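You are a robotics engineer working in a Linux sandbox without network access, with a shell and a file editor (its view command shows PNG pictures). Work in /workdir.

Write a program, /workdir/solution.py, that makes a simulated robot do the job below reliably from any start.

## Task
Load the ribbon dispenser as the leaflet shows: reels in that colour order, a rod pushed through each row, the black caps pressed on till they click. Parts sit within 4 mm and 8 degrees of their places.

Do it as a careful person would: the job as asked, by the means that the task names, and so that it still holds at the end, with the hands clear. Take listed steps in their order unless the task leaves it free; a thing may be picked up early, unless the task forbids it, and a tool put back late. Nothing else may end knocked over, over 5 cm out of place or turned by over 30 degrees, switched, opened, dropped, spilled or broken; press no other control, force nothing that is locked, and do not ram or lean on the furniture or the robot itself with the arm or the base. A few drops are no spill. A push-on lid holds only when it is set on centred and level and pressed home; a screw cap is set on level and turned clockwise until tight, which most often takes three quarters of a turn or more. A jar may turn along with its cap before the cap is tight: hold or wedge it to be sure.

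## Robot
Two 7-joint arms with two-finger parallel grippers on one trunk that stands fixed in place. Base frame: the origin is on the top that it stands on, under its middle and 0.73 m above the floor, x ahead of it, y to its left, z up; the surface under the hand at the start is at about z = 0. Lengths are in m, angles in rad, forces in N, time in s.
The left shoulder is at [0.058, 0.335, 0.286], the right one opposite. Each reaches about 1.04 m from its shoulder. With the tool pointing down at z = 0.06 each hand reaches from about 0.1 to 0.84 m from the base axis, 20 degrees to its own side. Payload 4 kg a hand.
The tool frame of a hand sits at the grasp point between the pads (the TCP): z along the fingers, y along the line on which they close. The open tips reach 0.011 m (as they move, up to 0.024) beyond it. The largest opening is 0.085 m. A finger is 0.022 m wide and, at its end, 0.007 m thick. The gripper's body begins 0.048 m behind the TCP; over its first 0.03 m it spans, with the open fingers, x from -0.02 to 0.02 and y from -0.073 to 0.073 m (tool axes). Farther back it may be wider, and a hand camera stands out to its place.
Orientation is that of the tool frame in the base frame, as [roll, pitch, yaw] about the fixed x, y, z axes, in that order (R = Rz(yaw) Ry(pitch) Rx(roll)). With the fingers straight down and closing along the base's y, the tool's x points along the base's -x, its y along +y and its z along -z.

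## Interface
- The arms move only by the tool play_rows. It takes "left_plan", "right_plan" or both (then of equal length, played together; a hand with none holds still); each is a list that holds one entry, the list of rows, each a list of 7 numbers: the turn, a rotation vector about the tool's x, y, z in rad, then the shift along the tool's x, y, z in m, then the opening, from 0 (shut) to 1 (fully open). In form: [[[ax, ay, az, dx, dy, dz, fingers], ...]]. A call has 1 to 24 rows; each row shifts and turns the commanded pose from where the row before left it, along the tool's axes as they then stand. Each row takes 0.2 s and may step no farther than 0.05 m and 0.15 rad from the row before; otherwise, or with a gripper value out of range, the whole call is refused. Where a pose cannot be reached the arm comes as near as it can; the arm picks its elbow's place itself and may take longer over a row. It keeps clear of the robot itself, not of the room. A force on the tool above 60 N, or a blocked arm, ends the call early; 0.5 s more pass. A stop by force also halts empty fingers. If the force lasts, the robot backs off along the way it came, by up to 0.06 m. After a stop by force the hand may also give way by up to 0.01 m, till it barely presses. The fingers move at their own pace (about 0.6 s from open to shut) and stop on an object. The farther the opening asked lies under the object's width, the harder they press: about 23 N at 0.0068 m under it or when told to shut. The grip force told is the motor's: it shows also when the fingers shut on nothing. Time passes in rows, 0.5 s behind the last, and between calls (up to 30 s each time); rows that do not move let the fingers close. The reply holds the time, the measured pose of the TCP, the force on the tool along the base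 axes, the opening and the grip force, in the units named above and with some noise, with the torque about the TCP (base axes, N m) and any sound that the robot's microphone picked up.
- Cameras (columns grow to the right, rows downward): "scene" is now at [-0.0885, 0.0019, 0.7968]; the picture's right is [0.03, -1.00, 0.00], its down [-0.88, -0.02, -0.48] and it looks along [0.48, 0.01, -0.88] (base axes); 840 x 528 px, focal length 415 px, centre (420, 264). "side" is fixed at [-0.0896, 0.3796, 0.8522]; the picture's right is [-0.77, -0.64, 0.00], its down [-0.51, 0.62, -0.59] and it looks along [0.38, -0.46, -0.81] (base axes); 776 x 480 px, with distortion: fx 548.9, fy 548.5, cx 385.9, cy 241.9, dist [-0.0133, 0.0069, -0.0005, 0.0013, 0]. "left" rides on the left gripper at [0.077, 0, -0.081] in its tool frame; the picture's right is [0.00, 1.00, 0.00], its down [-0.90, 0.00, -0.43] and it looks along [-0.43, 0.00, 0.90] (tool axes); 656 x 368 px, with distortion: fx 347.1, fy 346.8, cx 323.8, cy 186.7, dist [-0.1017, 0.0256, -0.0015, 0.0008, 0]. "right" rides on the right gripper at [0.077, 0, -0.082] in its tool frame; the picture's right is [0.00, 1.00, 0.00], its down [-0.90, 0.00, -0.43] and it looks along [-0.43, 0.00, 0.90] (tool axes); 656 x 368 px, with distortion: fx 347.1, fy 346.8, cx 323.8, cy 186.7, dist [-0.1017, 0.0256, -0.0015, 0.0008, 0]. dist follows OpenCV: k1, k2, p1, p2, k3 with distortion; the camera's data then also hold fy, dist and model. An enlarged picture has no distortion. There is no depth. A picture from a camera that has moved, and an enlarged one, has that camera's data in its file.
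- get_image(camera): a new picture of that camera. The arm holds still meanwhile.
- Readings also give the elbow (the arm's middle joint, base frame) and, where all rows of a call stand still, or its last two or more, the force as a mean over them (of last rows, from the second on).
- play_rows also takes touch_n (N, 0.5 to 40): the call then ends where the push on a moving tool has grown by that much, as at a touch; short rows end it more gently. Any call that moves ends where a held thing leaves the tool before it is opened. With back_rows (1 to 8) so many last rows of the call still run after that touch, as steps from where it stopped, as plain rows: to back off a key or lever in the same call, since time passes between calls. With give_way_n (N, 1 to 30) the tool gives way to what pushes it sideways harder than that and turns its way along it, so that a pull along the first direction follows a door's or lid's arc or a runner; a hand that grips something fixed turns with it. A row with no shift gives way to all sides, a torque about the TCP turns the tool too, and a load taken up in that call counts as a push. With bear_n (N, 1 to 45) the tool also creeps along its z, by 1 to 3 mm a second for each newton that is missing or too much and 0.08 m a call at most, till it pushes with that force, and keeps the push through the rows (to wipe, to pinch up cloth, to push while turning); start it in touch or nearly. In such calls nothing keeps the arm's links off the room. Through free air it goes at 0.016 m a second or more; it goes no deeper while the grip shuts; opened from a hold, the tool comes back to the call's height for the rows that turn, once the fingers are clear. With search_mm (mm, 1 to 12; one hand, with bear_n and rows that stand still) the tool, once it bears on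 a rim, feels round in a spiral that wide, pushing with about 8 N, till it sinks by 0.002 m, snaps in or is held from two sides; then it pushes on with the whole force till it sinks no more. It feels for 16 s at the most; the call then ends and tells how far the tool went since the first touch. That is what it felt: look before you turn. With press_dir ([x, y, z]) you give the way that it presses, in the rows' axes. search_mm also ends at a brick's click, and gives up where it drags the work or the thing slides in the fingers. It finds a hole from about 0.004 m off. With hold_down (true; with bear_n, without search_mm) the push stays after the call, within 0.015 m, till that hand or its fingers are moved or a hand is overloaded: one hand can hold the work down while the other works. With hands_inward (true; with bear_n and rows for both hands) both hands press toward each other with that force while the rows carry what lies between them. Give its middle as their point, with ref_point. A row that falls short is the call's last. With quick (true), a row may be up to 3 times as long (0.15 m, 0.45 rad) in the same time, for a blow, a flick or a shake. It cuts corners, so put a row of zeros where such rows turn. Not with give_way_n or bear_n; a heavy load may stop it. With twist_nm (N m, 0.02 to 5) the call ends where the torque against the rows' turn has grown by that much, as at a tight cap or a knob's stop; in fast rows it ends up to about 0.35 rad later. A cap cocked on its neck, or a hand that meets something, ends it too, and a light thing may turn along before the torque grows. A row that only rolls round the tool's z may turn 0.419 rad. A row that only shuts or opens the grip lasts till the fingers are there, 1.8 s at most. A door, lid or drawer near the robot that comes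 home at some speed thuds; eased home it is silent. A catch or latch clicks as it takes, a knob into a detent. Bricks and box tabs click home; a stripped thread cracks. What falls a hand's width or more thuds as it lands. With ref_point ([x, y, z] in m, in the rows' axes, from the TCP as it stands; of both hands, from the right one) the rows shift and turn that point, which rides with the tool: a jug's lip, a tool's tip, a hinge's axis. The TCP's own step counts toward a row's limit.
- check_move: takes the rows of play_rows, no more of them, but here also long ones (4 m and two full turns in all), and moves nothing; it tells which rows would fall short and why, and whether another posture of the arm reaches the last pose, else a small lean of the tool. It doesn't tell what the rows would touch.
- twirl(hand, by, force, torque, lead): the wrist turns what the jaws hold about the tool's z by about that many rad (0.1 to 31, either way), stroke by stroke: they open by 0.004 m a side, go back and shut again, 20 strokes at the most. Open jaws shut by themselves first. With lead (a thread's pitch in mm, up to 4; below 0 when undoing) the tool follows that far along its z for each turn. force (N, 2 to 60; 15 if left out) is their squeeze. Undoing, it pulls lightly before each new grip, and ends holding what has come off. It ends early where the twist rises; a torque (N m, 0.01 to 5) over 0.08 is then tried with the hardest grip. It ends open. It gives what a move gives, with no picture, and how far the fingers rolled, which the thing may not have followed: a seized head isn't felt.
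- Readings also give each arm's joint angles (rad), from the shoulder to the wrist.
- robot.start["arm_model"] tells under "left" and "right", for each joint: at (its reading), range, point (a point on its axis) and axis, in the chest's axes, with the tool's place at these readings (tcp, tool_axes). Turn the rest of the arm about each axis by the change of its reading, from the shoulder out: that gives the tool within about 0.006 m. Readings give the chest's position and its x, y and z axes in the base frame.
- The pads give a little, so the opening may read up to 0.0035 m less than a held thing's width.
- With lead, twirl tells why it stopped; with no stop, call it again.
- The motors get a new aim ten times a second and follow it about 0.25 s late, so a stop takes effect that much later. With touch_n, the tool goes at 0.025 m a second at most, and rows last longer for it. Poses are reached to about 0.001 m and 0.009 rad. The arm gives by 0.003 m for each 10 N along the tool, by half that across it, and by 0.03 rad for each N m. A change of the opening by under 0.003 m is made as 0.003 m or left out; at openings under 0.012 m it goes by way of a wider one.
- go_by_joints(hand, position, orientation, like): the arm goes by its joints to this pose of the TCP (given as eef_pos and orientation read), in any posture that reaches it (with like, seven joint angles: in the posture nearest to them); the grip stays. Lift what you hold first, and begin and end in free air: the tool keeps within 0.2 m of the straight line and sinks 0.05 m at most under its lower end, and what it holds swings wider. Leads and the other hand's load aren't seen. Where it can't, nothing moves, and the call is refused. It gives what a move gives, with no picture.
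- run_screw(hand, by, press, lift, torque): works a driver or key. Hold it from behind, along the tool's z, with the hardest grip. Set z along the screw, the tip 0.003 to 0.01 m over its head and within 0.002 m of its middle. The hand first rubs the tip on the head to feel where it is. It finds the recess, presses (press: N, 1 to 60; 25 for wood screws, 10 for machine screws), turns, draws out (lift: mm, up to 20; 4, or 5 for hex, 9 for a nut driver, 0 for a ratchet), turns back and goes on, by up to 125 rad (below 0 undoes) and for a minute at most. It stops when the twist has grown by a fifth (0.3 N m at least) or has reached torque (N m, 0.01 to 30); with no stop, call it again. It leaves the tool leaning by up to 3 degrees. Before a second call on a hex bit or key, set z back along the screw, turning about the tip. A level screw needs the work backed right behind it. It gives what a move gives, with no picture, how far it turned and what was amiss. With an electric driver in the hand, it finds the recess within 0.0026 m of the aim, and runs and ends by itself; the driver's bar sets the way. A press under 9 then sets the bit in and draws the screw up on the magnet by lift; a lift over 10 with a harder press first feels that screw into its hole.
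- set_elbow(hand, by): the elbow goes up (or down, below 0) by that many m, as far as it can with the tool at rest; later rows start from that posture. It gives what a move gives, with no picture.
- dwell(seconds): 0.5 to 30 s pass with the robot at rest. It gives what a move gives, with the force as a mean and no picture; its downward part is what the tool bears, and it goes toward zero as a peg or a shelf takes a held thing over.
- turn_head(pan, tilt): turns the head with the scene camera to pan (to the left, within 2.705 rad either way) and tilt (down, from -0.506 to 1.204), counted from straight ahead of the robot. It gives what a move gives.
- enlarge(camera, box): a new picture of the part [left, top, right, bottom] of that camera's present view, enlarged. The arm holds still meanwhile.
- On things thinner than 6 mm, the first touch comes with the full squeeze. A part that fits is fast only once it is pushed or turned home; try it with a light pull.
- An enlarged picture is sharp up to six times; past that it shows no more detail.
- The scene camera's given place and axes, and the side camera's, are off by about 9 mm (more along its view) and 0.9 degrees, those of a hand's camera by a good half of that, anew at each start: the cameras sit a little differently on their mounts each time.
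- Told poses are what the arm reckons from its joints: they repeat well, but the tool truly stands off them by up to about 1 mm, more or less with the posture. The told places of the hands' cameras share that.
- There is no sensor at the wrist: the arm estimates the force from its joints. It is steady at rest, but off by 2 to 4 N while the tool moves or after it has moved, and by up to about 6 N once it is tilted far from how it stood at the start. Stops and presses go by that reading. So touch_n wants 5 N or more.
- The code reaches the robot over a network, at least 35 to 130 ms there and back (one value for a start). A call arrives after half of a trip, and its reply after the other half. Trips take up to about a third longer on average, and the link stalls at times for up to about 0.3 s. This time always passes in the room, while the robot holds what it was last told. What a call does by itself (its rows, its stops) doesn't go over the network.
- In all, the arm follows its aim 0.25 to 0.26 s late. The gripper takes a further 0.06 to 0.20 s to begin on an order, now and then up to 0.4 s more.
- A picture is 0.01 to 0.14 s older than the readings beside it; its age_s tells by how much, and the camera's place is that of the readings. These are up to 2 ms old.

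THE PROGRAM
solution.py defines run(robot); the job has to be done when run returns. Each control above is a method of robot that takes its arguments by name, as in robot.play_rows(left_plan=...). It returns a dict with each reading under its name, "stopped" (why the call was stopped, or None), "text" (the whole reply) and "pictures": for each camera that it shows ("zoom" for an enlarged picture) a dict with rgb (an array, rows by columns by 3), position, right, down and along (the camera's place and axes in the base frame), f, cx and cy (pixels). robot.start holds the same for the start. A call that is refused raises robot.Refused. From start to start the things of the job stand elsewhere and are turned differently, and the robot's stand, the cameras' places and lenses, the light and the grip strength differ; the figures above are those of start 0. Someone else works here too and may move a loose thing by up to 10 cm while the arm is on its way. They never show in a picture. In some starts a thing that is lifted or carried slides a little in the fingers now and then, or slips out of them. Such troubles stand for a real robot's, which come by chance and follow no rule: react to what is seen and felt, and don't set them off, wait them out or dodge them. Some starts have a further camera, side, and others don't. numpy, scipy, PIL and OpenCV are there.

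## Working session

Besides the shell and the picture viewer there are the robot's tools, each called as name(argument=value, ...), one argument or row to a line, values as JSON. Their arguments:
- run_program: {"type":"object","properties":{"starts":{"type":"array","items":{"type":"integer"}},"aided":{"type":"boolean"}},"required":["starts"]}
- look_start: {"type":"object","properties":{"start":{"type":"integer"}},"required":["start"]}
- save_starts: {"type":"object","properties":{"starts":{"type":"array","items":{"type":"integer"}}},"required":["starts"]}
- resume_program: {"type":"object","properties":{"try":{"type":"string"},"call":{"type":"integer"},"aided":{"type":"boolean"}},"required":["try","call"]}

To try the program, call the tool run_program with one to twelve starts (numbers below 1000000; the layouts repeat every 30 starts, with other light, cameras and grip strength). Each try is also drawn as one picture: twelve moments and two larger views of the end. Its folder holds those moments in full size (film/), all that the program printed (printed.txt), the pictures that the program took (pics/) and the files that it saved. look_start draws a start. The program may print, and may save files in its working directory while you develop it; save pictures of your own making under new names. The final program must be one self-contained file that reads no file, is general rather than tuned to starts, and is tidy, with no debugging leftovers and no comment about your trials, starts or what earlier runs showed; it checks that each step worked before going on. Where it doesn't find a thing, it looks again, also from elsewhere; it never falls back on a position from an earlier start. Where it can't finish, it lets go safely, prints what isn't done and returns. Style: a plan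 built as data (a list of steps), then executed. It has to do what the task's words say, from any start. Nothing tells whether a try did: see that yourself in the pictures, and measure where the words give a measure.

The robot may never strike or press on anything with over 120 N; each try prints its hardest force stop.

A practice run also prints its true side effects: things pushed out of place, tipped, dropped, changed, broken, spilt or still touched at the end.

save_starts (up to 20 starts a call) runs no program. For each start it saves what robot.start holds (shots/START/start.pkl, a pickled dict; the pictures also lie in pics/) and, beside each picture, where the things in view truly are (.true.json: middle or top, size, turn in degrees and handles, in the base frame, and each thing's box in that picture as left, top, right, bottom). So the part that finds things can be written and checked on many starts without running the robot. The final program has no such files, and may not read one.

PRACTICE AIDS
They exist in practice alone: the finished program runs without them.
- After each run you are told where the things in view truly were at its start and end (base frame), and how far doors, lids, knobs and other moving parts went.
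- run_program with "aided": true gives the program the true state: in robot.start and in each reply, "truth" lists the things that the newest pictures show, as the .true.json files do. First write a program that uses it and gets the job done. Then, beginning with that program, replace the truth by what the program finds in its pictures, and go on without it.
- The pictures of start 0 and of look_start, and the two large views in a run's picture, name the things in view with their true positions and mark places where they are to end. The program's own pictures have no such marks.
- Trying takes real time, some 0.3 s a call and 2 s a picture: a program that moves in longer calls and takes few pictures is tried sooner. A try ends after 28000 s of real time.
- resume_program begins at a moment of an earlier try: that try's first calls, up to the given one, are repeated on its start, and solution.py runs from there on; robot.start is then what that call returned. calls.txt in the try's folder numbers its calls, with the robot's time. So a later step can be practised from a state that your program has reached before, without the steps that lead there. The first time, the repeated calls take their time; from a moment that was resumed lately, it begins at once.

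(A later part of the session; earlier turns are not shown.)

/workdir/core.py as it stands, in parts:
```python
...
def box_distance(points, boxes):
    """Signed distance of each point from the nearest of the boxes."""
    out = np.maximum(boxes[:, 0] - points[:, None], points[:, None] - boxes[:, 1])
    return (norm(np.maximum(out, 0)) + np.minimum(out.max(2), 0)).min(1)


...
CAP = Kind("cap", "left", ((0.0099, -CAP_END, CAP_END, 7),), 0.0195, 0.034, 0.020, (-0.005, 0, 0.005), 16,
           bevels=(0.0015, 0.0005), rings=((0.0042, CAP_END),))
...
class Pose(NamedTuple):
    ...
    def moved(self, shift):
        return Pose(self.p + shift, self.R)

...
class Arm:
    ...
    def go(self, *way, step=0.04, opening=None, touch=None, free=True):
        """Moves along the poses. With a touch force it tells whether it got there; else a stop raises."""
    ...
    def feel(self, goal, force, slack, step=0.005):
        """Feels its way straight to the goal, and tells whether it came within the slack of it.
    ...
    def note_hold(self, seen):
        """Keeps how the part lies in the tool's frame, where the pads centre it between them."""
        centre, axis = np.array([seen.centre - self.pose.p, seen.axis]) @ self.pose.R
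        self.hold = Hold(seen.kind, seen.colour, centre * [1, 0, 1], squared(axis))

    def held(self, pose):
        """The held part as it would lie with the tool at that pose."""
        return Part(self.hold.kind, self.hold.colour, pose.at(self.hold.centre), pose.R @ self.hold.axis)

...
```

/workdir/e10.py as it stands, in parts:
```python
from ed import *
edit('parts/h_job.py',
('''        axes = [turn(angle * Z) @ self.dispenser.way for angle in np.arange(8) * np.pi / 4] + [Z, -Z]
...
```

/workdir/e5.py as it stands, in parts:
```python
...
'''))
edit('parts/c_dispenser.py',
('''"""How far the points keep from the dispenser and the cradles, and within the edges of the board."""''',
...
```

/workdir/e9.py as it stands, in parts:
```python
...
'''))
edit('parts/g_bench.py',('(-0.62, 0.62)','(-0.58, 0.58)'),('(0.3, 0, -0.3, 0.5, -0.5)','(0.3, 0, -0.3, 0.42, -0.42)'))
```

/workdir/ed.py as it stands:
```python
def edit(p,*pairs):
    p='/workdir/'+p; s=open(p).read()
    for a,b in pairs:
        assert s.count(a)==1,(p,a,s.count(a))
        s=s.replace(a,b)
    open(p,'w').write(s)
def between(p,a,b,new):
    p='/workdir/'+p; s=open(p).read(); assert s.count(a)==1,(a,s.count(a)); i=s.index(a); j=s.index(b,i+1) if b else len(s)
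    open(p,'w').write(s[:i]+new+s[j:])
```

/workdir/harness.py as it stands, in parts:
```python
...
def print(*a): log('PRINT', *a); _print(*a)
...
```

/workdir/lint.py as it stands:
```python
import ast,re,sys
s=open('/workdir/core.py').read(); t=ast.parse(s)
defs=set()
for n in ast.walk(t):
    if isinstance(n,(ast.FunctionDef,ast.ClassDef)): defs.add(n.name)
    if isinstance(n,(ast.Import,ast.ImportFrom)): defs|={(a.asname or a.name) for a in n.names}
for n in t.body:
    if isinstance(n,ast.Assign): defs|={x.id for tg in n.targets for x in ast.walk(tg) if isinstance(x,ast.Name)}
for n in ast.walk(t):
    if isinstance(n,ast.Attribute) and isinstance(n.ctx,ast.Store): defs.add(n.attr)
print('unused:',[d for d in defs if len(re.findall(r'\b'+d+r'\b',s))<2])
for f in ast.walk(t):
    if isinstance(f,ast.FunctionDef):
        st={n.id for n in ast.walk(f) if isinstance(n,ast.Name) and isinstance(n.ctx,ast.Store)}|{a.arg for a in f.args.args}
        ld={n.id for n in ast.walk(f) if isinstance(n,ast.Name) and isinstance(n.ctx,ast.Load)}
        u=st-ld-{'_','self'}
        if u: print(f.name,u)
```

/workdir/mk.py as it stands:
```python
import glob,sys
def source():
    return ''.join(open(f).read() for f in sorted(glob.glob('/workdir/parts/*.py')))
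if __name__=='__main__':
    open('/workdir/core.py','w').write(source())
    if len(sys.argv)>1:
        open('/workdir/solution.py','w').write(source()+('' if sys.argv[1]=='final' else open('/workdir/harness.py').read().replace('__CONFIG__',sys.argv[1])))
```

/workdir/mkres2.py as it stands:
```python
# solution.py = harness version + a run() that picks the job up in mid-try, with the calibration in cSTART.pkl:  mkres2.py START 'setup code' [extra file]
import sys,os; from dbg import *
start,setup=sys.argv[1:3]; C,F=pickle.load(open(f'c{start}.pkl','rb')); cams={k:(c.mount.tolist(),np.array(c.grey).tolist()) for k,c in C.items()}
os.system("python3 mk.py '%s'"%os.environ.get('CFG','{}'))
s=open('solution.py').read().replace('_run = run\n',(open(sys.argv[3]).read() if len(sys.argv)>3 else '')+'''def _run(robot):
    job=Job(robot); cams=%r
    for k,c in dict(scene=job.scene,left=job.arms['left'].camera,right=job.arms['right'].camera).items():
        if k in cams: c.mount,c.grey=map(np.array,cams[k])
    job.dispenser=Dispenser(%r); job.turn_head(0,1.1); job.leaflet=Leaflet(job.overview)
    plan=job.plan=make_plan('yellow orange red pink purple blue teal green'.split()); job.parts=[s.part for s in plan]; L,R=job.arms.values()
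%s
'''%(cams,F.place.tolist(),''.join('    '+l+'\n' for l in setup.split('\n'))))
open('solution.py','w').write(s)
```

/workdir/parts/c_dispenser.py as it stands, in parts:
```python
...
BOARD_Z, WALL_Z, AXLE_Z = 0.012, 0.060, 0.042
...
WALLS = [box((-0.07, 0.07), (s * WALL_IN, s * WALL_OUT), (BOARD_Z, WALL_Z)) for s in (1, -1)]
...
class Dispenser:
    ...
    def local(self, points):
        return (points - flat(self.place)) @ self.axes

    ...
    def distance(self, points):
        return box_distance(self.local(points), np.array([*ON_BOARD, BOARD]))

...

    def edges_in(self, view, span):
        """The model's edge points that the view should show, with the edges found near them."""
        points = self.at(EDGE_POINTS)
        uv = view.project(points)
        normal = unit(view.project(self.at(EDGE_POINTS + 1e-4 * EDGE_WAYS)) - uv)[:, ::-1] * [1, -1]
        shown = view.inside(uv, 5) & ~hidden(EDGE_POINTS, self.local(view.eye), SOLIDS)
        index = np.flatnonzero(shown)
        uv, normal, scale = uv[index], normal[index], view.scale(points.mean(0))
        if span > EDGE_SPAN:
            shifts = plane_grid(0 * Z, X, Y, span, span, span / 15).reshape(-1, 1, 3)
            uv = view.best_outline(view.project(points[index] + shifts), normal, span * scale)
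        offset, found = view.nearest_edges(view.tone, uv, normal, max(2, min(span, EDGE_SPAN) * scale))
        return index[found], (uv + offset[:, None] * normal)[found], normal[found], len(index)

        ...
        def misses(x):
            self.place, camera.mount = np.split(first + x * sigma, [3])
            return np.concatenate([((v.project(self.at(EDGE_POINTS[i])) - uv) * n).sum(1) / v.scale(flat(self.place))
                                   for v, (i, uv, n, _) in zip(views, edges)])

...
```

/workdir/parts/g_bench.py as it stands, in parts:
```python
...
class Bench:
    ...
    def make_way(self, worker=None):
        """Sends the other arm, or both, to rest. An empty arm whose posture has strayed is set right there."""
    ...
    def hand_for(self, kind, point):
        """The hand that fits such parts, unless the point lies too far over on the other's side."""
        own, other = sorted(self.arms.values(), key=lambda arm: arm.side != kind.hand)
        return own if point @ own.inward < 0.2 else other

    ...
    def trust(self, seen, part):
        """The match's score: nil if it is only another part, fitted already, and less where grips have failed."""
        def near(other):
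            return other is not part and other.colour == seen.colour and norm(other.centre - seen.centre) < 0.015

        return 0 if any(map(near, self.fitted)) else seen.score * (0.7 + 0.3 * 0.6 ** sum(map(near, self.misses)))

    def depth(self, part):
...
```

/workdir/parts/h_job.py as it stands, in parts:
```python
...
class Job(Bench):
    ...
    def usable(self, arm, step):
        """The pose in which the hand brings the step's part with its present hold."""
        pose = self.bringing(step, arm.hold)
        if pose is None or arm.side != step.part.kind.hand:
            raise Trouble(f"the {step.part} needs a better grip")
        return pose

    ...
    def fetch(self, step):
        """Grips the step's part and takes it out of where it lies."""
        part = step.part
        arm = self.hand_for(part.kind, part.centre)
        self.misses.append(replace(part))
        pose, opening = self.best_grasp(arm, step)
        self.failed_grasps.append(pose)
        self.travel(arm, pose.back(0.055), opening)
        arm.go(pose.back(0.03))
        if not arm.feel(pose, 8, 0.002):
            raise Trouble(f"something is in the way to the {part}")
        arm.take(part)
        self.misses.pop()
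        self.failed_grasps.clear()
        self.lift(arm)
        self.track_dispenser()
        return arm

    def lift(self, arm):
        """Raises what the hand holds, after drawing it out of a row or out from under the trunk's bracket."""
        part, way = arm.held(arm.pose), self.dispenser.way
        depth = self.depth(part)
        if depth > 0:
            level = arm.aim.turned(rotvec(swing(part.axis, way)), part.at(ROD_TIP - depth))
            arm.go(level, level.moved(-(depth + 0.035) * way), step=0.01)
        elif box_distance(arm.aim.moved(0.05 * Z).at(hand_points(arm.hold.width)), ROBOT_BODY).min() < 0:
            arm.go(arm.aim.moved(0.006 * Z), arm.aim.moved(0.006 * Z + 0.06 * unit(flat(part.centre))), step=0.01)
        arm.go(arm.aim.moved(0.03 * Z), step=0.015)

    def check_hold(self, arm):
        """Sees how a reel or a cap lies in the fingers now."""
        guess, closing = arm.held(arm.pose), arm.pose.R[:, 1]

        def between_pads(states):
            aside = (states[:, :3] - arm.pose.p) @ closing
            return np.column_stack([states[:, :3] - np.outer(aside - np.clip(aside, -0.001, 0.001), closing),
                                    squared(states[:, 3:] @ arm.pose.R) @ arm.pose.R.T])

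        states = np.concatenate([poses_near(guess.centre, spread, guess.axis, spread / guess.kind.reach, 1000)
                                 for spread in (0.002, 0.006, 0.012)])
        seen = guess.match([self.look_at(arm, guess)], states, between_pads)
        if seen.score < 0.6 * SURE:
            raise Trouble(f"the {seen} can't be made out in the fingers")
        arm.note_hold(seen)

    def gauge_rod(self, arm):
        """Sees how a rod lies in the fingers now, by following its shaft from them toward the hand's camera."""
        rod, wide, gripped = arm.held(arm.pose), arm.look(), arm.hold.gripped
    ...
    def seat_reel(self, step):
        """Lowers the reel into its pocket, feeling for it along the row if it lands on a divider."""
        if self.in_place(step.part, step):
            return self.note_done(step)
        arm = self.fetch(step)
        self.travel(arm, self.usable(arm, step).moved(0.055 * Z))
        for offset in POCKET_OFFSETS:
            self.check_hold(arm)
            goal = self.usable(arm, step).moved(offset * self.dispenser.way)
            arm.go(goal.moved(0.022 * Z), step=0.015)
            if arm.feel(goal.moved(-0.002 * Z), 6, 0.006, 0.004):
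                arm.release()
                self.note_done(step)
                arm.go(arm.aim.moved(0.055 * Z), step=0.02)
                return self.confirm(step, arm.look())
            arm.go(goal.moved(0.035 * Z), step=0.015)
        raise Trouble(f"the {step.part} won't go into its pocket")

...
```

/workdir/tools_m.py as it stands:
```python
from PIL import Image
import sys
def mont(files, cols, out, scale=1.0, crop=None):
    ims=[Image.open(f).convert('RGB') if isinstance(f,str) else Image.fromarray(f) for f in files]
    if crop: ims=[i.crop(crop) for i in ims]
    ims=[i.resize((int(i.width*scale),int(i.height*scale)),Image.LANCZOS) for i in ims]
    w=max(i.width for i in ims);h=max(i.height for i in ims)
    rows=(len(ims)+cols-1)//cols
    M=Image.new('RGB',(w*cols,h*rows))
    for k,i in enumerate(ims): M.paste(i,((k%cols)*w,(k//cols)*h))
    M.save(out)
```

```bash
cd /workdir; cat t66.py; cat dbg.py; ls runs | tail -45 | tr '\n' ' '; ls runs/062_start91266; cat cal.py
```

```text
from cal import *
import sys
from multiprocessing import Pool
def one(r):
    try:
        cams,F,names=calib(r); pickle.dump((cams,F),open(f'/workdir/cals/{r}.pkl','wb')); out=[]; N=sorted(names)
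        for n in N:
            if names[n]=='left' and names.get(n+1)=='zoom':
                v=View(pic(r,n),cams['left']); e=F.local(v.told_eye)
                if abs(e[2]-.144)<.004 and abs(e[1]-.046)<.006 and v.told_axes[1,2]>.4:
                    z=View(pic(r,n+1),cams['left']); x=np.sign(e[0])*ROW_X
                    c=F.at([x,.118,.042]); s=Part(CAP,'black').match([z],poses_near(c,.003,-Y,.05))
                    out.append((round(float(s.score),2),np.round((F.local(s.centre)-[x,.118,.042])*1000,1).tolist()))
        return r,np.round(F.place*1000,1).tolist(),out
    except Exception as e: return r,repr(e),[]
if __name__=='__main__':
    runs=[f.split('/')[1] for f in sorted(glob.glob('runs/06[012]_*/calls.txt'))]
    for r,p,o in Pool(4).map(one,runs): print(r[4:],p,*o)
from core import *
from tools_m import mont
def draw(part,view,size=260,like=False,pad=1.5):
    o=Outline(part.kind,part.colour,view,part.centre); uv,n,m,sh,bo=o.trace(np.r_[part.centre,part.axis][None])
    c=view.project(part.centre); r=part.kind.reach*view.scale(part.centre)*(pad if part.kind.name!='rod' else 1.1); k=size/2/r
    M=np.array([[k,0,size/2-k*c[0]],[0,k,size/2-k*c[1]]])
    src=np.dstack([norm(o.image[...,:2])*400]*2+[o.image[...,2]*255]) if like else 255*(view.rgb/255)**.75
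    im=np.ascontiguousarray(np.clip(cv2.warpAffine(np.float32(src),M,(size,size),flags=cv2.INTER_CUBIC),0,255).astype(np.uint8))
    for p,s,b in zip(uv[0],sh[0],bo[0]):
        if s: cv2.circle(im,tuple(int(x*16) for x in M@[*p,1]),16,(0,255,0) if b else (255,255,0),-1,cv2.LINE_AA,4)
    return im
import json,pickle,glob
from PIL import Image
from functools import lru_cache
@lru_cache(None)
def callmap(run):
    L=[l.split() for l in open(f'/workdir/runs/{run}/calls.txt') if l.strip()[:1].isdigit()]
    F=sorted((f for f in glob.glob(f'/workdir/runs/{run}/pics/*.png') if not f.split('/')[-1].startswith('000_')),key=lambda f:int(f.split('/')[-1].split('_')[0]))
    N=[int(l[0]) for l in L if l[3] in('get_image','enlarge')]; assert len(F)>=len(N)-1,(len(F),len(N))
    return dict(zip(N,F))
def pic(run,n):
    f=callmap(run)[n]; d=json.load(open(f[:-3]+'json')); d['rgb']=np.array(Image.open(f).convert('RGB')); return d
KINDS=dict(reel=REEL,rod=ROD,cap=CAP)
def recs(run): return pickle.load(open(f'/workdir/runs/{run}/records.pkl','rb'))
def views_of(run,r): return [View(pic(run,n[0]),Camera(n[1],m,g)) for n,m,g in r['views']]
def seen_of(r): return Part(KINDS[r['kind']],r['colour'],*r['seen'])
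np.set_printoptions(precision=1,suppress=True,linewidth=200)
058_start41000 058_start61002 058_start61167 059_start61167 060_start61002 060_start61167 060_start71003 060_start71036 060_start71069 060_start71102 060_start71135 060_start71168 060_start71201 060_start71234 060_start71267 060_start71300 061_start81001 061_start81034 061_start81067 061_start81100 061_start81133 061_start81166 061_start81199 061_start81232 061_start81265 061_start81298 062_start91002 062_start91035 062_start91068 062_start91101 062_start91134 062_start91167 062_start91200 062_start91233 062_start91266 062_start91299 063_start91266 064_start71069 064_start71168 064_start71234 064_start81100 064_start81166 064_start91002 064_start91167 064_start91266 calls.txt
film
film.png
pics
printed.txt
solution.py
from dbg import *
def calib(r):
    M=callmap(r); N=sorted(M); names={n:f.split('_')[-1][:-4] for n,f in M.items()}; cams={k:Camera(k) for k in('scene','left','right')}; S=cams['scene']
    D=Dispenser(dispenser_guesses(View(pic(r,N[0]),S))[0]); view=View(pic(r,N[1]),S); D.fit([view],(0.012,0.008,0.004,0.002,0.001),0.02); ray=view.ray(view.project(D.at(AXLE_Z*Z)))
    for side in('right','left'):
        V=[View(pic(r,n),cams[side]) for n in N if names[n]==side][:5]; a,F,cams[side].mount=best_hand_fit(V,D); cams[side].grey=F.grey(V)
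    S.mount[3:]+=rotvec(swing(ray,F.at(AXLE_Z*Z)-view.eye))@view.told_axes; F.fit([view],FINE_SPANS,0,HEAD_MOUNT); S.grey=F.grey([view])
    return cams,F,names
```

```bash
cd /workdir; cat runs/062_start91266/printed.txt | head -20; ls runs/062_start91266/film; ls shots | tr '\n' ' '; time python3 t66.py
```

```text
black cap of the far row: the cap didn't click
black cap of the near row: the cap didn't click
black cap of the near row: the black cap is nowhere to be seen
black cap of the near row: the black cap is nowhere to be seen
black cap of the near row: the fingers can't get at the black cap
black cap of the near row: the right arm fell short of its aim
Once more: the left arm was stopped: stopped in row 3 (left hand): the arm was blocked (hand on the other arm); the commanded pose is now the measured one
Once more: the left arm was stopped: stopped in row 3 (left hand): the arm was blocked (hand on the other arm); the commanded pose is now the measured one
Stopped: the left arm fell short of its aim
Not done: black cap of the near row
00_0s.png
01_48s.png
02_109s.png
03_212s.png
04_328s.png
05_524s.png
06_757s.png
07_937s.png
08_1158s.png
09_1503s.png
10_1849s.png
11_2227s.png
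0 1 10 11 12 13 14 15 16 17 18 19 2 20 21 22 23 24 25 26 27 28 29 3 4 5 6 7 71069 71168 71234 8 81100 81166 9 91002 91167 91266 start61002 [284.5, -19.1, 1.9] (0.57, [-1.0, -0.8, -0.6])
start61167 [284.8, -70.6, -2.9] (0.58, [0.3, -0.8, -0.1]) (0.59, [0.3, -0.5, 0.2])
start71003 [335.3, 31.2, -0.3] (0.57, [0.5, 1.1, -0.4]) (0.57, [-0.4, 0.6, -1.1])
start71036 [334.8, -20.2, -1.9] (0.62, [-0.4, 0.1, 0.1]) (0.62, [-0.8, -0.4, -0.3])
start71069 [283.8, -19.3, -2.3] (0.56, [-1.2, -1.1, 1.5])
start71102 [285.6, -21.4, 0.9] (0.56, [0.4, -0.5, 1.0])
start71135 [335.5, 29.3, 3.0] (0.57, [0.1, 0.1, 0.1]) (0.58, [0.7, -0.5, 0.1])
start71168 [335.8, -69.3, 2.2] (0.59, [0.7, 0.6, 0.1]) (0.6, [1.6, -0.1, -0.5])
start71201 [285.2, -19.4, -4.0] (0.56, [0.8, -0.4, 0.1])
start71234 [284.8, -19.4, 3.2] (0.58, [-1.2, 0.4, -0.3])
start71267 [285.0, -21.7, -2.5]
start71300 [334.8, 30.9, -3.7] (0.58, [-0.5, 0.3, 0.0]) (0.58, [-0.6, 0.1, -0.6])
start81001 [335.1, 29.2, 1.9] (0.55, [-0.5, 0.3, -1.2]) (0.55, [-1.0, 0.5, 0.4])
start81034 [284.5, -20.1, 4.4] (0.56, [-0.5, -0.2, -0.7])
start81067 [335.3, 29.8, 0.8] (0.57, [-0.0, 0.5, -1.2]) (0.58, [1.2, 0.8, -0.3])
start81100 [336.3, -121.3, 0.2] (0.57, [0.8, -1.3, 0.6]) (0.56, [2.0, -0.4, 0.3])
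start81133 [335.3, -71.1, -2.3] (0.53, [0.3, -0.7, -0.6]) (0.59, [0.3, 0.9, -0.5])
start81166 [284.2, -20.5, 3.4] (0.6, [-1.8, 0.1, -0.1]) (0.61, [-1.4, 0.4, -0.8])
start81199 [285.3, -69.8, 1.3] (0.56, [0.8, 0.5, -0.2]) (0.57, [0.5, 0.3, 0.6])
start81232 [284.3, -21.7, -1.2] (0.55, [0.2, -0.2, 0.4])
start81265 [284.7, -70.1, -0.6] (0.56, [-1.1, -0.8, 0.4]) (0.58, [-0.7, -0.9, 3.0])
start81298 [336.0, -69.7, 0.6] (0.59, [0.7, -0.4, 0.5]) (0.62, [0.5, 1.3, -0.4])
start91002 [283.7, -19.5, -0.2] (0.52, [-1.3, -0.8, 3.2])
start91035 [335.7, -70.5, -1.2] (0.6, [0.2, 0.1, -0.5]) (0.59, [-0.0, -0.9, -0.8])
start91068 [334.2, -70.8, -0.0] (0.62, [-0.8, -1.1, 2.0]) (0.55, [-1.0, -0.4, 1.8])
start91101 [335.0, 29.6, -0.8] (0.57, [0.0, -0.8, 0.1]) (0.61, [-0.0, -0.1, 0.2])
start91134 [285.3, -19.3, 2.1] (0.58, [0.3, -0.3, -0.2])
start91167 [283.5, -69.5, -3.8] (0.55, [-2.5, -0.8, 2.5]) (0.58, [-1.7, -0.2, 0.0])
start91200 [334.3, -72.5, -0.6] (0.62, [-0.4, -0.5, 0.0]) (0.62, [0.6, 0.2, 0.1])
start91233 [336.2, 78.9, 5.3] (0.56, [0.7, 0.8, -0.4]) (0.56, [0.5, 0.4, -1.2])
start91266 [282.8, -119.7, 2.9] (0.53, [-2.7, -1.0, 3.0]) (0.49, [-2.7, -0.6, 5.2]) (0.49, [-2.4, -2.3, 3.6])
start91299 [334.5, -21.2, -3.5] (0.61, [-0.8, -0.0, -1.3])
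real	3m47.834s
user	6m31.953s
sys	0m34.750s
```

```bash
cd /workdir; python3 - <<'E'
from ed import *
edit('parts/h_job.py',
('''        arm = self.hand_for(part.kind, part.centre)
        self.misses.append(replace(part))
''','''        arm = self.hand_for(part.kind, part.centre)
        self.make_way(arm)
        self.misses.append(replace(part))
'''),
('''        """Raises what the hand holds, after drawing it out of a row or out from under the trunk's bracket."""''',
 '''        """Raises what the hand holds, once drawn out of a row, or from under a rod's end or the trunk's bracket."""'''),
('''        elif box_distance(arm.aim.moved(0.05 * Z)''',
'''        elif part.kind is CAP and any(other.distance(part.centre + 0.02 * Z) < CAP.reach for other in self.fitted):
            outward = np.sign(self.dispenser.local(part.centre)[1]) * way
            arm.go(arm.aim.moved(0.002 * Z), arm.aim.moved(0.002 * Z + 0.025 * outward), step=0.01)
        elif box_distance(arm.aim.moved(0.05 * Z)'''),
('''        """Sees how a reel or a cap lies in the fingers now."""''',
 '''        """Sees how a reel or a cap lies in the fingers now. Tells how far aside of the pads' middle it appears."""'''),
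('np.clip(aside, -0.001, 0.001)','np.clip(aside, -0.004, 0.004)'),
('''        arm.note_hold(seen)

    def gauge_rod''','''        arm.note_hold(seen)
        return seen.centre - arm.held(arm.pose).centre

    def gauge_rod'''),
('''            self.check_hold(arm)
            goal = self.usable(arm, step).moved(offset)
            arm.go(goal.moved(0.016 * way), step=0.01)
            if arm.feel(goal.moved(-0.003 * way), 8, 0.007, 0.002):''',
'''            error = self.check_hold(arm)  # the camera sees the dispenser as far aside as the cap
            goal = self.usable(arm, step).moved(offset - error)
            arm.go(goal.moved(0.016 * way), step=0.01)
            if arm.feel(goal.moved(-0.003 * way), 8, 0.0045, 0.002):'''),
)
edit('parts/c_dispenser.py',
('''    def edges_in(self''','''    def in_shade(self, point):
        """Whether the point lies low at the foot of a wall."""
        return point[2] < AXLE_Z - 0.01 and box_distance(self.local(point)[None], np.array(WALLS))[0] < 0.03

    def edges_in(self'''))
edit('parts/g_bench.py',
('''        """The match's score: nil if it is only another part, fitted already, and less where grips have failed."""
''','''        """The match's score: nil if it is only another part, fitted already, and less where grips have failed.

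        Allowance is made for a black cap in a wall's shade.
        """
'''),
('''        return 0 if any(map(near, self.fitted)) else seen.score * (0.7 + 0.3 * 0.6 ** sum(map(near, self.misses)))
''','''        score = seen.score * (1.2 if seen.kind is CAP and self.dispenser.in_shade(seen.centre) else 1)
        return 0 if any(map(near, self.fitted)) else score * (0.7 + 0.3 * 0.6 ** sum(map(near, self.misses)))
'''))
E
python3 mk.py; awk 'length>120' parts/*.py; python3 lint.py
python3 mkres2.py 91266 'job.track_dispenser()
for s in plan[:10]: job.note_done(s); s.tries=1
try: job.perform(plan[10]); job.perform(plan[11]); print("both pressed")
except Trouble as t: print(t)
job.free_hands()'; sed -n '400,480p' runs/062_start91266/calls.txt | cut -c1-110
```

```text
unused: ['run']
400 700.8 s play_rows
401 702.0 s play_rows
402 703.2 s play_rows
403 704.5 s play_rows
404 705.7 s play_rows
405 707.1 s play_rows
406 708.8 s play_rows
407 710.0 s play_rows
408 711.2 s play_rows
409 712.2 s play_rows
410 715.2 s play_rows
411 717.0 s play_rows
412 718.1 s play_rows
413 720.7 s play_rows
414 720.8 s enlarge
415 720.9 s enlarge
416 733.5 s play_rows
417 735.3 s play_rows
418 735.4 s get_image
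419 735.5 s enlarge
420 738.6 s play_rows
421 740.4 s play_rows
422 740.5 s get_image
423 740.6 s enlarge
424 743.5 s set_elbow
425 746.1 s play_rows
426 746.9 s play_rows
427 748.7 s play_rows
428 749.9 s play_rows
429 750.9 s play_rows
430 751.0 s enlarge
431 754.1 s play_rows
432 756.8 s play_rows
433 759.0 s play_rows
434 761.4 s play_rows
435 761.5 s get_image
436 761.6 s enlarge
437 763.0 s play_rows
438 765.0 s play_rows
439 765.8 s play_rows
440 767.8 s play_rows
441 768.6 s play_rows
442 770.5 s play_rows
443 771.7 s play_rows
444 771.8 s get_image
445 771.9 s enlarge
446 773.3 s play_rows
447 776.0 s play_rows
448 777.1 s play_rows
449 778.3 s play_rows
450 780.9 s play_rows
451 783.1 s play_rows
452 785.8 s play_rows
453 787.0 s play_rows
454 788.2 s play_rows
455 789.5 s play_rows
456 790.7 s play_rows
457 791.9 s play_rows
458 793.1 s play_rows
459 794.4 s play_rows
460 795.6 s play_rows
461 796.8 s play_rows
462 798.0 s play_rows
463 799.2 s play_rows
464 800.9 s play_rows
465 802.7 s play_rows
466 803.9 s play_rows
467 805.1 s play_rows
468 806.3 s play_rows
469 809.5 s play_rows
470 811.3 s play_rows
471 812.3 s play_rows
472 815.0 s play_rows
473 815.1 s enlarge
474 815.2 s enlarge
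475 826.3 s play_rows
476 828.1 s play_rows
477 828.2 s get_image
478 828.3 s enlarge
479 831.4 s play_rows
480 834.4 s play_rows
```

resume_program(
  try="062_start91266",
  call=303,
)

```text
start 91266: the program ran to its end; ended at 680 s after 90 calls; force stops 0; side effects: none; picture: runs/066_start91266/film.png
truly, at the start (base frame, m): green ribbon reel middle [0.242, 0.196, 0.036], turned 0.0 degrees; teal ribbon reel middle [0.337, 0.04, 0.036], turned 0.0 degrees; blue ribbon reel middle [0.242, 0.092, 0.036], turned 0.0 degrees; purple ribbon reel middle [0.337, 0.144, 0.036], turned 0.0 degrees; wooden rod middle [0.203, -0.338, 0.027], turned -157.0 degrees; pink ribbon reel middle [0.242, 0.144, 0.036], turned 0.0 degrees; red ribbon reel middle [0.337, 0.196, 0.036], turned 0.0 degrees; orange ribbon reel middle [0.242, 0.04, 0.036], turned 0.0 degrees; yellow ribbon reel middle [0.337, 0.092, 0.036], turned 0.0 degrees; wooden rod middle [0.161, -0.338, 0.027], turned -157.0 degrees; black end cap middle [0.172, 0.004, 0.022], turned 0.0 degrees; black end cap middle [0.172, 0.059, 0.022], turned 0.0 degrees; ribbon leaflet middle [0.547, -0.096, 0.133], turned -85.0 degrees; ribbon dispenser middle [0.285, -0.12, 0.036], turned -90.0 degrees; ribbon work board middle [0.275, -0.12, 0.013], turned -90.0 degrees
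truly, at the end (base frame, m): green ribbon reel middle [0.245, -0.071, 0.042], turned 0.0 degrees; teal ribbon reel middle [0.245, -0.103, 0.042], turned 0.0 degrees; blue ribbon reel middle [0.245, -0.135, 0.042], turned 0.0 degrees; purple ribbon reel middle [0.244, -0.166, 0.042], turned 0.0 degrees; wooden rod middle [0.325, -0.125, 0.041], turned -180.0 degrees; pink ribbon reel middle [0.324, -0.071, 0.042], turned 0.0 degrees; red ribbon reel middle [0.324, -0.103, 0.042], turned 0.0 degrees; orange ribbon reel middle [0.326, -0.135, 0.042], turned 0.0 degrees; yellow ribbon reel middle [0.324, -0.167, 0.042], turned 0.0 degrees; wooden rod middle [0.245, -0.125, 0.041], turned -180.0 degrees; black end cap middle [0.245, -0.036, 0.041], turned 0.0 degrees; black end cap middle [0.325, -0.036, 0.041], turned 0.0 degrees; ribbon dispenser middle [0.285, -0.119, 0.036], turned -90.0 degrees; ribbon leaflet middle [0.547, -0.096, 0.133], turned -85.0 degrees
both pressed
```

```bash
cd /workdir; grep -v squeeze runs/066_start91266/log.txt | cut -c1-170
```

```text
   fit [3] scene 0.59 [ 282.4 -119.2    2.3] 
STEP black cap of the far row try 1 call 3 t 529.5 real 2 cpu 1
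   sightings [4, 5] black cap 0.52[165  59  28] 0.48[165   4  28] 0.37[ 246 -194   28] 0.35[ 142 -268   28]
   sightings [4, 5] black cap 0.52[165  59  28] 0.47[165   4  28] 0.36[ 141 -190   28] 0.34[ 226 -209   28]
   inspect [9, 13] black cap score 0.60 at [169.6  59.9  20.7] axis [0.01, -1.0, 0.0] 
   GRASP black cap axis [1.0, -0.0, -0.0] tilt 0.00 room 6.0
   feel left 16 calls 1 True [ 0.4  0.4 -0.1] F [-0.5 -1.  -1.1] w 34.6
   fit [19] scene 0.60 [ 282.4 -119.2    2.3] 
   feel right 22 calls 1 True [-0.1 -0.1  0. ] F [-1.3  2.4  0.6] w 0.0
   feel right 23 calls 1 True [ 0.5 -5.4  0. ] F [-0.3 -0.2  0.7] w 0.0
   check_hold [25] black cap score 0.53 at [319.9  -1.7  44.4] axis [-0.0, -1.0, 0.06] 
   feel left 27 calls 1 True [-0.2  0.9  0.1] F [ 0.9  1.  -2.6] w 19.5
   feel left 31 calls 1 True [-0.4  0.4 -0.4] F [ 1.9 -2.5 -2.4] w 0.0
   feel left 32 calls 1 True [-0.3  1.7  0.2] F [ 0.6  3.6 -0.4] w 0.0
   call 36 heard snap stopped None
STEP black cap of the near row try 1 call 46 t 603.2 real 63 cpu 12
   sightings [47, 48] black cap 0.49[165   4  28] 0.34[364  35  28] 0.34[ 236 -194   28] 0.33[ 156 -379   28]
   sightings [47, 48] black cap 0.48[165   4  28] 0.35[364  35  28] 0.35[ 141 -199   28] 0.34[ 142 -268   28]
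   inspect [52, 56] black cap score 0.60 at [169.7   4.8  20.7] axis [0.02, -1.0, 0.02] 
   GRASP black cap axis [1.0, 0.0, -0.0] tilt 0.02 room 6.1
   feel left 59 calls 1 True [ 0.4 -0.2  0. ] F [-1.4 -2.3 -1.1] w 34.6
   fit [62] scene 0.50 [ 282.4 -119.1    2.7] 
   feel right 65 calls 1 True [ 0.3 -0.1 -1. ] F [-0.3  2.2  1.2] w 0.0
   feel right 66 calls 1 True [ 0.5 -5.1 -0.2] F [0.3 0.3 1.8] w 0.0
   check_hold [68] black cap score 0.47 at [239.9  -2.5  44.5] axis [-0.0, -1.0, 0.02] 
   feel left 70 calls 1 True [ 0.2  1.1 -0. ] F [-0.6  2.  -2. ] w 19.2
   feel left 74 calls 1 True [ 0.1 -0.1  0. ] F [ 1.5 -1.8 -1.9] w 0.0
   feel left 75 calls 1 True [-0.1  1.6 -0.6] F [ 0.7  3.9 -0.1] w 0.0
   call 80 heard snap stopped None
PRINT both pressed
END calls 90 t 679.5 real 132
```

```bash
cd /workdir; python3 mkres2.py 91266 'job.track_dispenser()
for s in plan[:11]: job.note_done(s); s.tries=1
s=plan[11]; s.tries=1; s.part.centre=job.dispenser.at(s.brought); s.part.axis=-job.dispenser.way
for k in range(4):
    try: job.perform(s); print("pressed"); break
    except Trouble as t: print(t); job.review()
job.free_hands()'
```

```text
(no output)
```

resume_program(
  try="062_start91266",
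  call=472,
)

```text
start 91266: the program ran to its end; ended at 889 s after 48 calls; force stops 0; side effects: none; picture: runs/067_start91266/film.png
truly, at the start (base frame, m): green ribbon reel middle [0.242, 0.196, 0.036], turned 0.0 degrees; teal ribbon reel middle [0.337, 0.04, 0.036], turned 0.0 degrees; blue ribbon reel middle [0.242, 0.092, 0.036], turned 0.0 degrees; purple ribbon reel middle [0.337, 0.144, 0.036], turned 0.0 degrees; wooden rod middle [0.203, -0.338, 0.027], turned -157.0 degrees; pink ribbon reel middle [0.242, 0.144, 0.036], turned 0.0 degrees; red ribbon reel middle [0.337, 0.196, 0.036], turned 0.0 degrees; orange ribbon reel middle [0.242, 0.04, 0.036], turned 0.0 degrees; yellow ribbon reel middle [0.337, 0.092, 0.036], turned 0.0 degrees; wooden rod middle [0.161, -0.338, 0.027], turned -157.0 degrees; black end cap middle [0.172, 0.004, 0.022], turned 0.0 degrees; black end cap middle [0.172, 0.059, 0.022], turned 0.0 degrees; ribbon leaflet middle [0.547, -0.096, 0.133], turned -85.0 degrees; ribbon dispenser middle [0.285, -0.12, 0.036], turned -90.0 degrees; ribbon work board middle [0.275, -0.12, 0.013], turned -90.0 degrees
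truly, at the end (base frame, m): green ribbon reel middle [0.246, -0.071, 0.042], turned 0.0 degrees; teal ribbon reel middle [0.245, -0.103, 0.042], turned 0.0 degrees; blue ribbon reel middle [0.245, -0.134, 0.042], turned 0.0 degrees; purple ribbon reel middle [0.244, -0.166, 0.042], turned 0.0 degrees; wooden rod middle [0.325, -0.125, 0.041], turned -180.0 degrees; pink ribbon reel middle [0.324, -0.071, 0.042], turned 0.0 degrees; red ribbon reel middle [0.324, -0.103, 0.042], turned 0.0 degrees; orange ribbon reel middle [0.326, -0.134, 0.042], turned 0.0 degrees; yellow ribbon reel middle [0.325, -0.167, 0.042], turned 0.0 degrees; wooden rod middle [0.245, -0.125, 0.041], turned -180.0 degrees; black end cap middle [0.245, -0.036, 0.041], turned 180.0 degrees; black end cap middle [0.325, -0.036, 0.041], turned -180.0 degrees; ribbon dispenser middle [0.285, -0.119, 0.036], turned -90.0 degrees; ribbon leaflet middle [0.547, -0.096, 0.133], turned -85.0 degrees
pressed
```

```bash
cd /workdir; grep -v squeeze runs/067_start91266/log.txt | cut -c1-170
```

```text
   fit [3] scene 0.61 [ 282.8 -118.9    2.5] 
STEP black cap of the near row try 2 call 3 t 816.1 real 2 cpu 1
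   inspect [7, 12] black cap score 0.35 at [240.7 -30.   20.5] axis [0.07, -1.0, -0.06] 
   GRASP black cap axis [1.0, 0.0, 0.2] tilt 0.22 room 1.8
   feel left 16 calls 1 True [ 0.2  0.6 -0.6] F [ 1.1  0.  -1.7] w 33.9
   fit [20] scene 0.58 [ 282.8 -118.9    2. ] 
   feel right 23 calls 1 True [ 0.2 -0.1 -0.5] F [-0.6  1.6  1.4] w 0.0
   feel right 24 calls 1 True [ 0.2 -5.3  0.7] F [-0.4 -0.5  0.9] w 0.0
   check_hold [26] black cap score 0.49 at [240.2  -0.8  42. ] axis [-0.0, -1.0, 0.06] 
   feel left 28 calls 1 True [-0.1  1.4 -0.1] F [-0.5  0.5 -4.4] w 19.2
   feel left 32 calls 1 True [-0.   0.1 -0.6] F [ 0.2 -0.4 -0.9] w 0.0
   feel left 33 calls 1 True [0.1 1.7 0. ] F [ 0.9  5.  -2. ] w 0.0
   call 38 heard snap stopped None
PRINT pressed
END calls 48 t 889.3 real 64
```

View /workdir/runs/067_start91266/film.png

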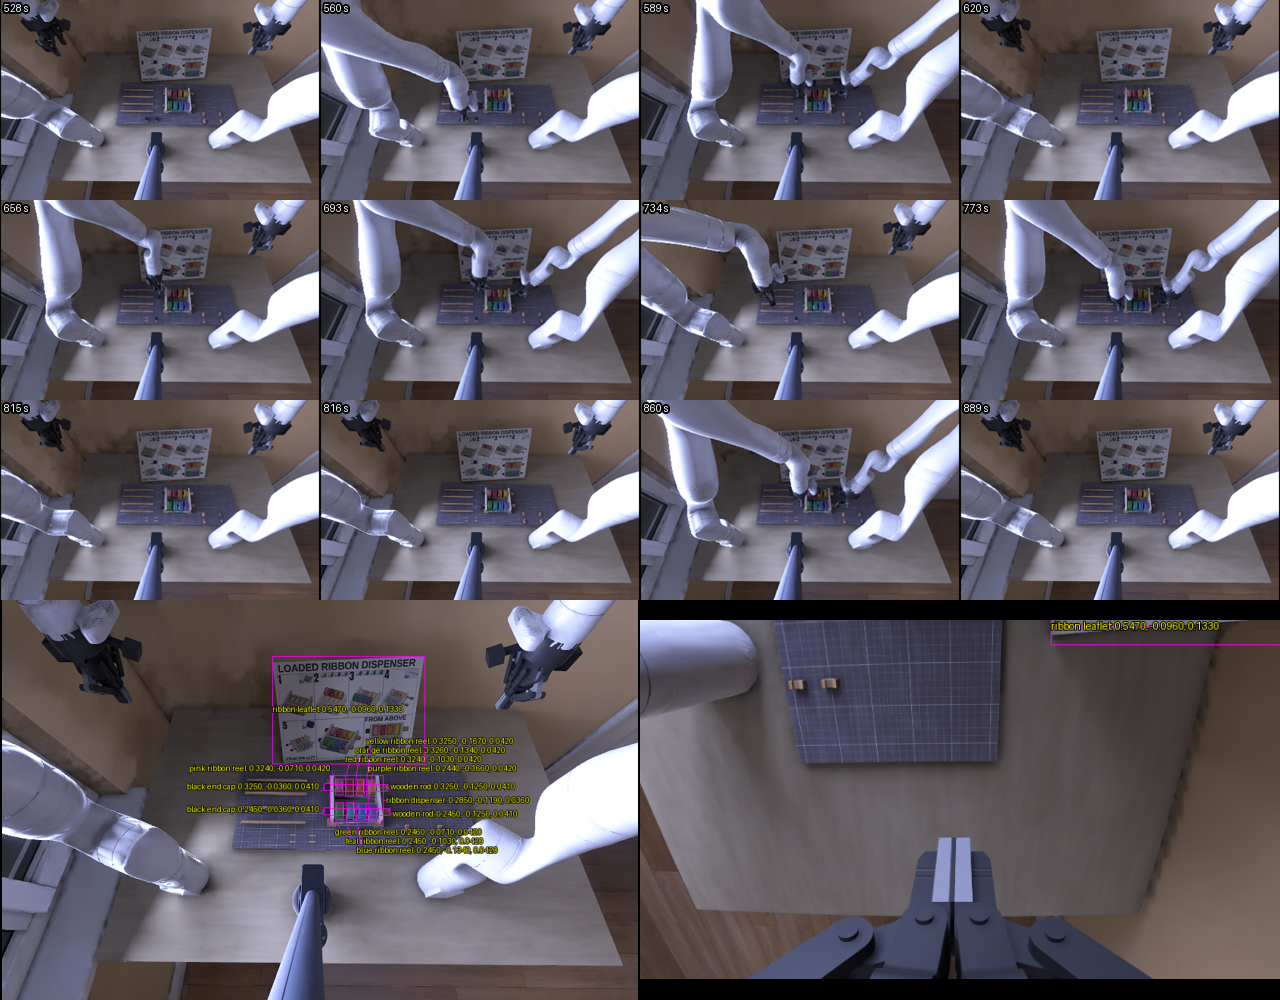

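```bash
cd /workdir; python3 mk.py final; cp solution.py final_v5.py; rm -rf parts_bak_v5; cp -r parts parts_bak_v5; diff final_v4.py final_v5.py; python3 -c "print([(s,s%30) for s in range(101003,101003+330,33)])"
```

```text
356a357,360
>     def in_shade(self, point):
>         """Whether the point lies low at the foot of a wall."""
>         return point[2] < AXLE_Z - 0.01 and box_distance(self.local(point)[None], np.array(WALLS))[0] < 0.03
> 
1207c1211,1214
<         """The match's score: nil if it is only another part, fitted already, and less where grips have failed."""
---
>         """The match's score: nil if it is only another part, fitted already, and less where grips have failed.
> 
>         Allowance is made for a black cap in a wall's shade.
>         """
1211c1218,1219
<         return 0 if any(map(near, self.fitted)) else seen.score * (0.7 + 0.3 * 0.6 ** sum(map(near, self.misses)))
---
>         score = seen.score * (1.2 if seen.kind is CAP and self.dispenser.in_shade(seen.centre) else 1)
>         return 0 if any(map(near, self.fitted)) else score * (0.7 + 0.3 * 0.6 ** sum(map(near, self.misses)))
1435a1444
>         self.make_way(arm)
1451c1460
<         """Raises what the hand holds, after drawing it out of a row or out from under the trunk's bracket."""
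---
>         """Raises what the hand holds, once drawn out of a row, or from under a rod's end or the trunk's bracket."""
1456a1466,1468
>         elif part.kind is CAP and any(other.distance(part.centre + 0.02 * Z) < CAP.reach for other in self.fitted):
>             outward = np.sign(self.dispenser.local(part.centre)[1]) * way
>             arm.go(arm.aim.moved(0.002 * Z), arm.aim.moved(0.002 * Z + 0.025 * outward), step=0.01)
1462c1474
<         """Sees how a reel or a cap lies in the fingers now."""
---
>         """Sees how a reel or a cap lies in the fingers now. Tells how far aside of the pads' middle it appears."""
1467c1479
<             return np.column_stack([states[:, :3] - np.outer(aside - np.clip(aside, -0.001, 0.001), closing),
---
>             return np.column_stack([states[:, :3] - np.outer(aside - np.clip(aside, -0.004, 0.004), closing),
1475a1488
>         return seen.centre - arm.held(arm.pose).centre
1630,1631c1643,1644
<             self.check_hold(arm)
<             goal = self.usable(arm, step).moved(offset)
---
>             error = self.check_hold(arm)  # the camera sees the dispenser as far aside as the cap
>             goal = self.usable(arm, step).moved(offset - error)
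1633c1646
<             if arm.feel(goal.moved(-0.003 * way), 8, 0.007, 0.002):
---
>             if arm.feel(goal.moved(-0.003 * way), 8, 0.0045, 0.002):
[(101003, 23), (101036, 26), (101069, 29), (101102, 2), (101135, 5), (101168, 8), (101201, 11), (101234, 14), (101267, 17), (101300, 20)]
```

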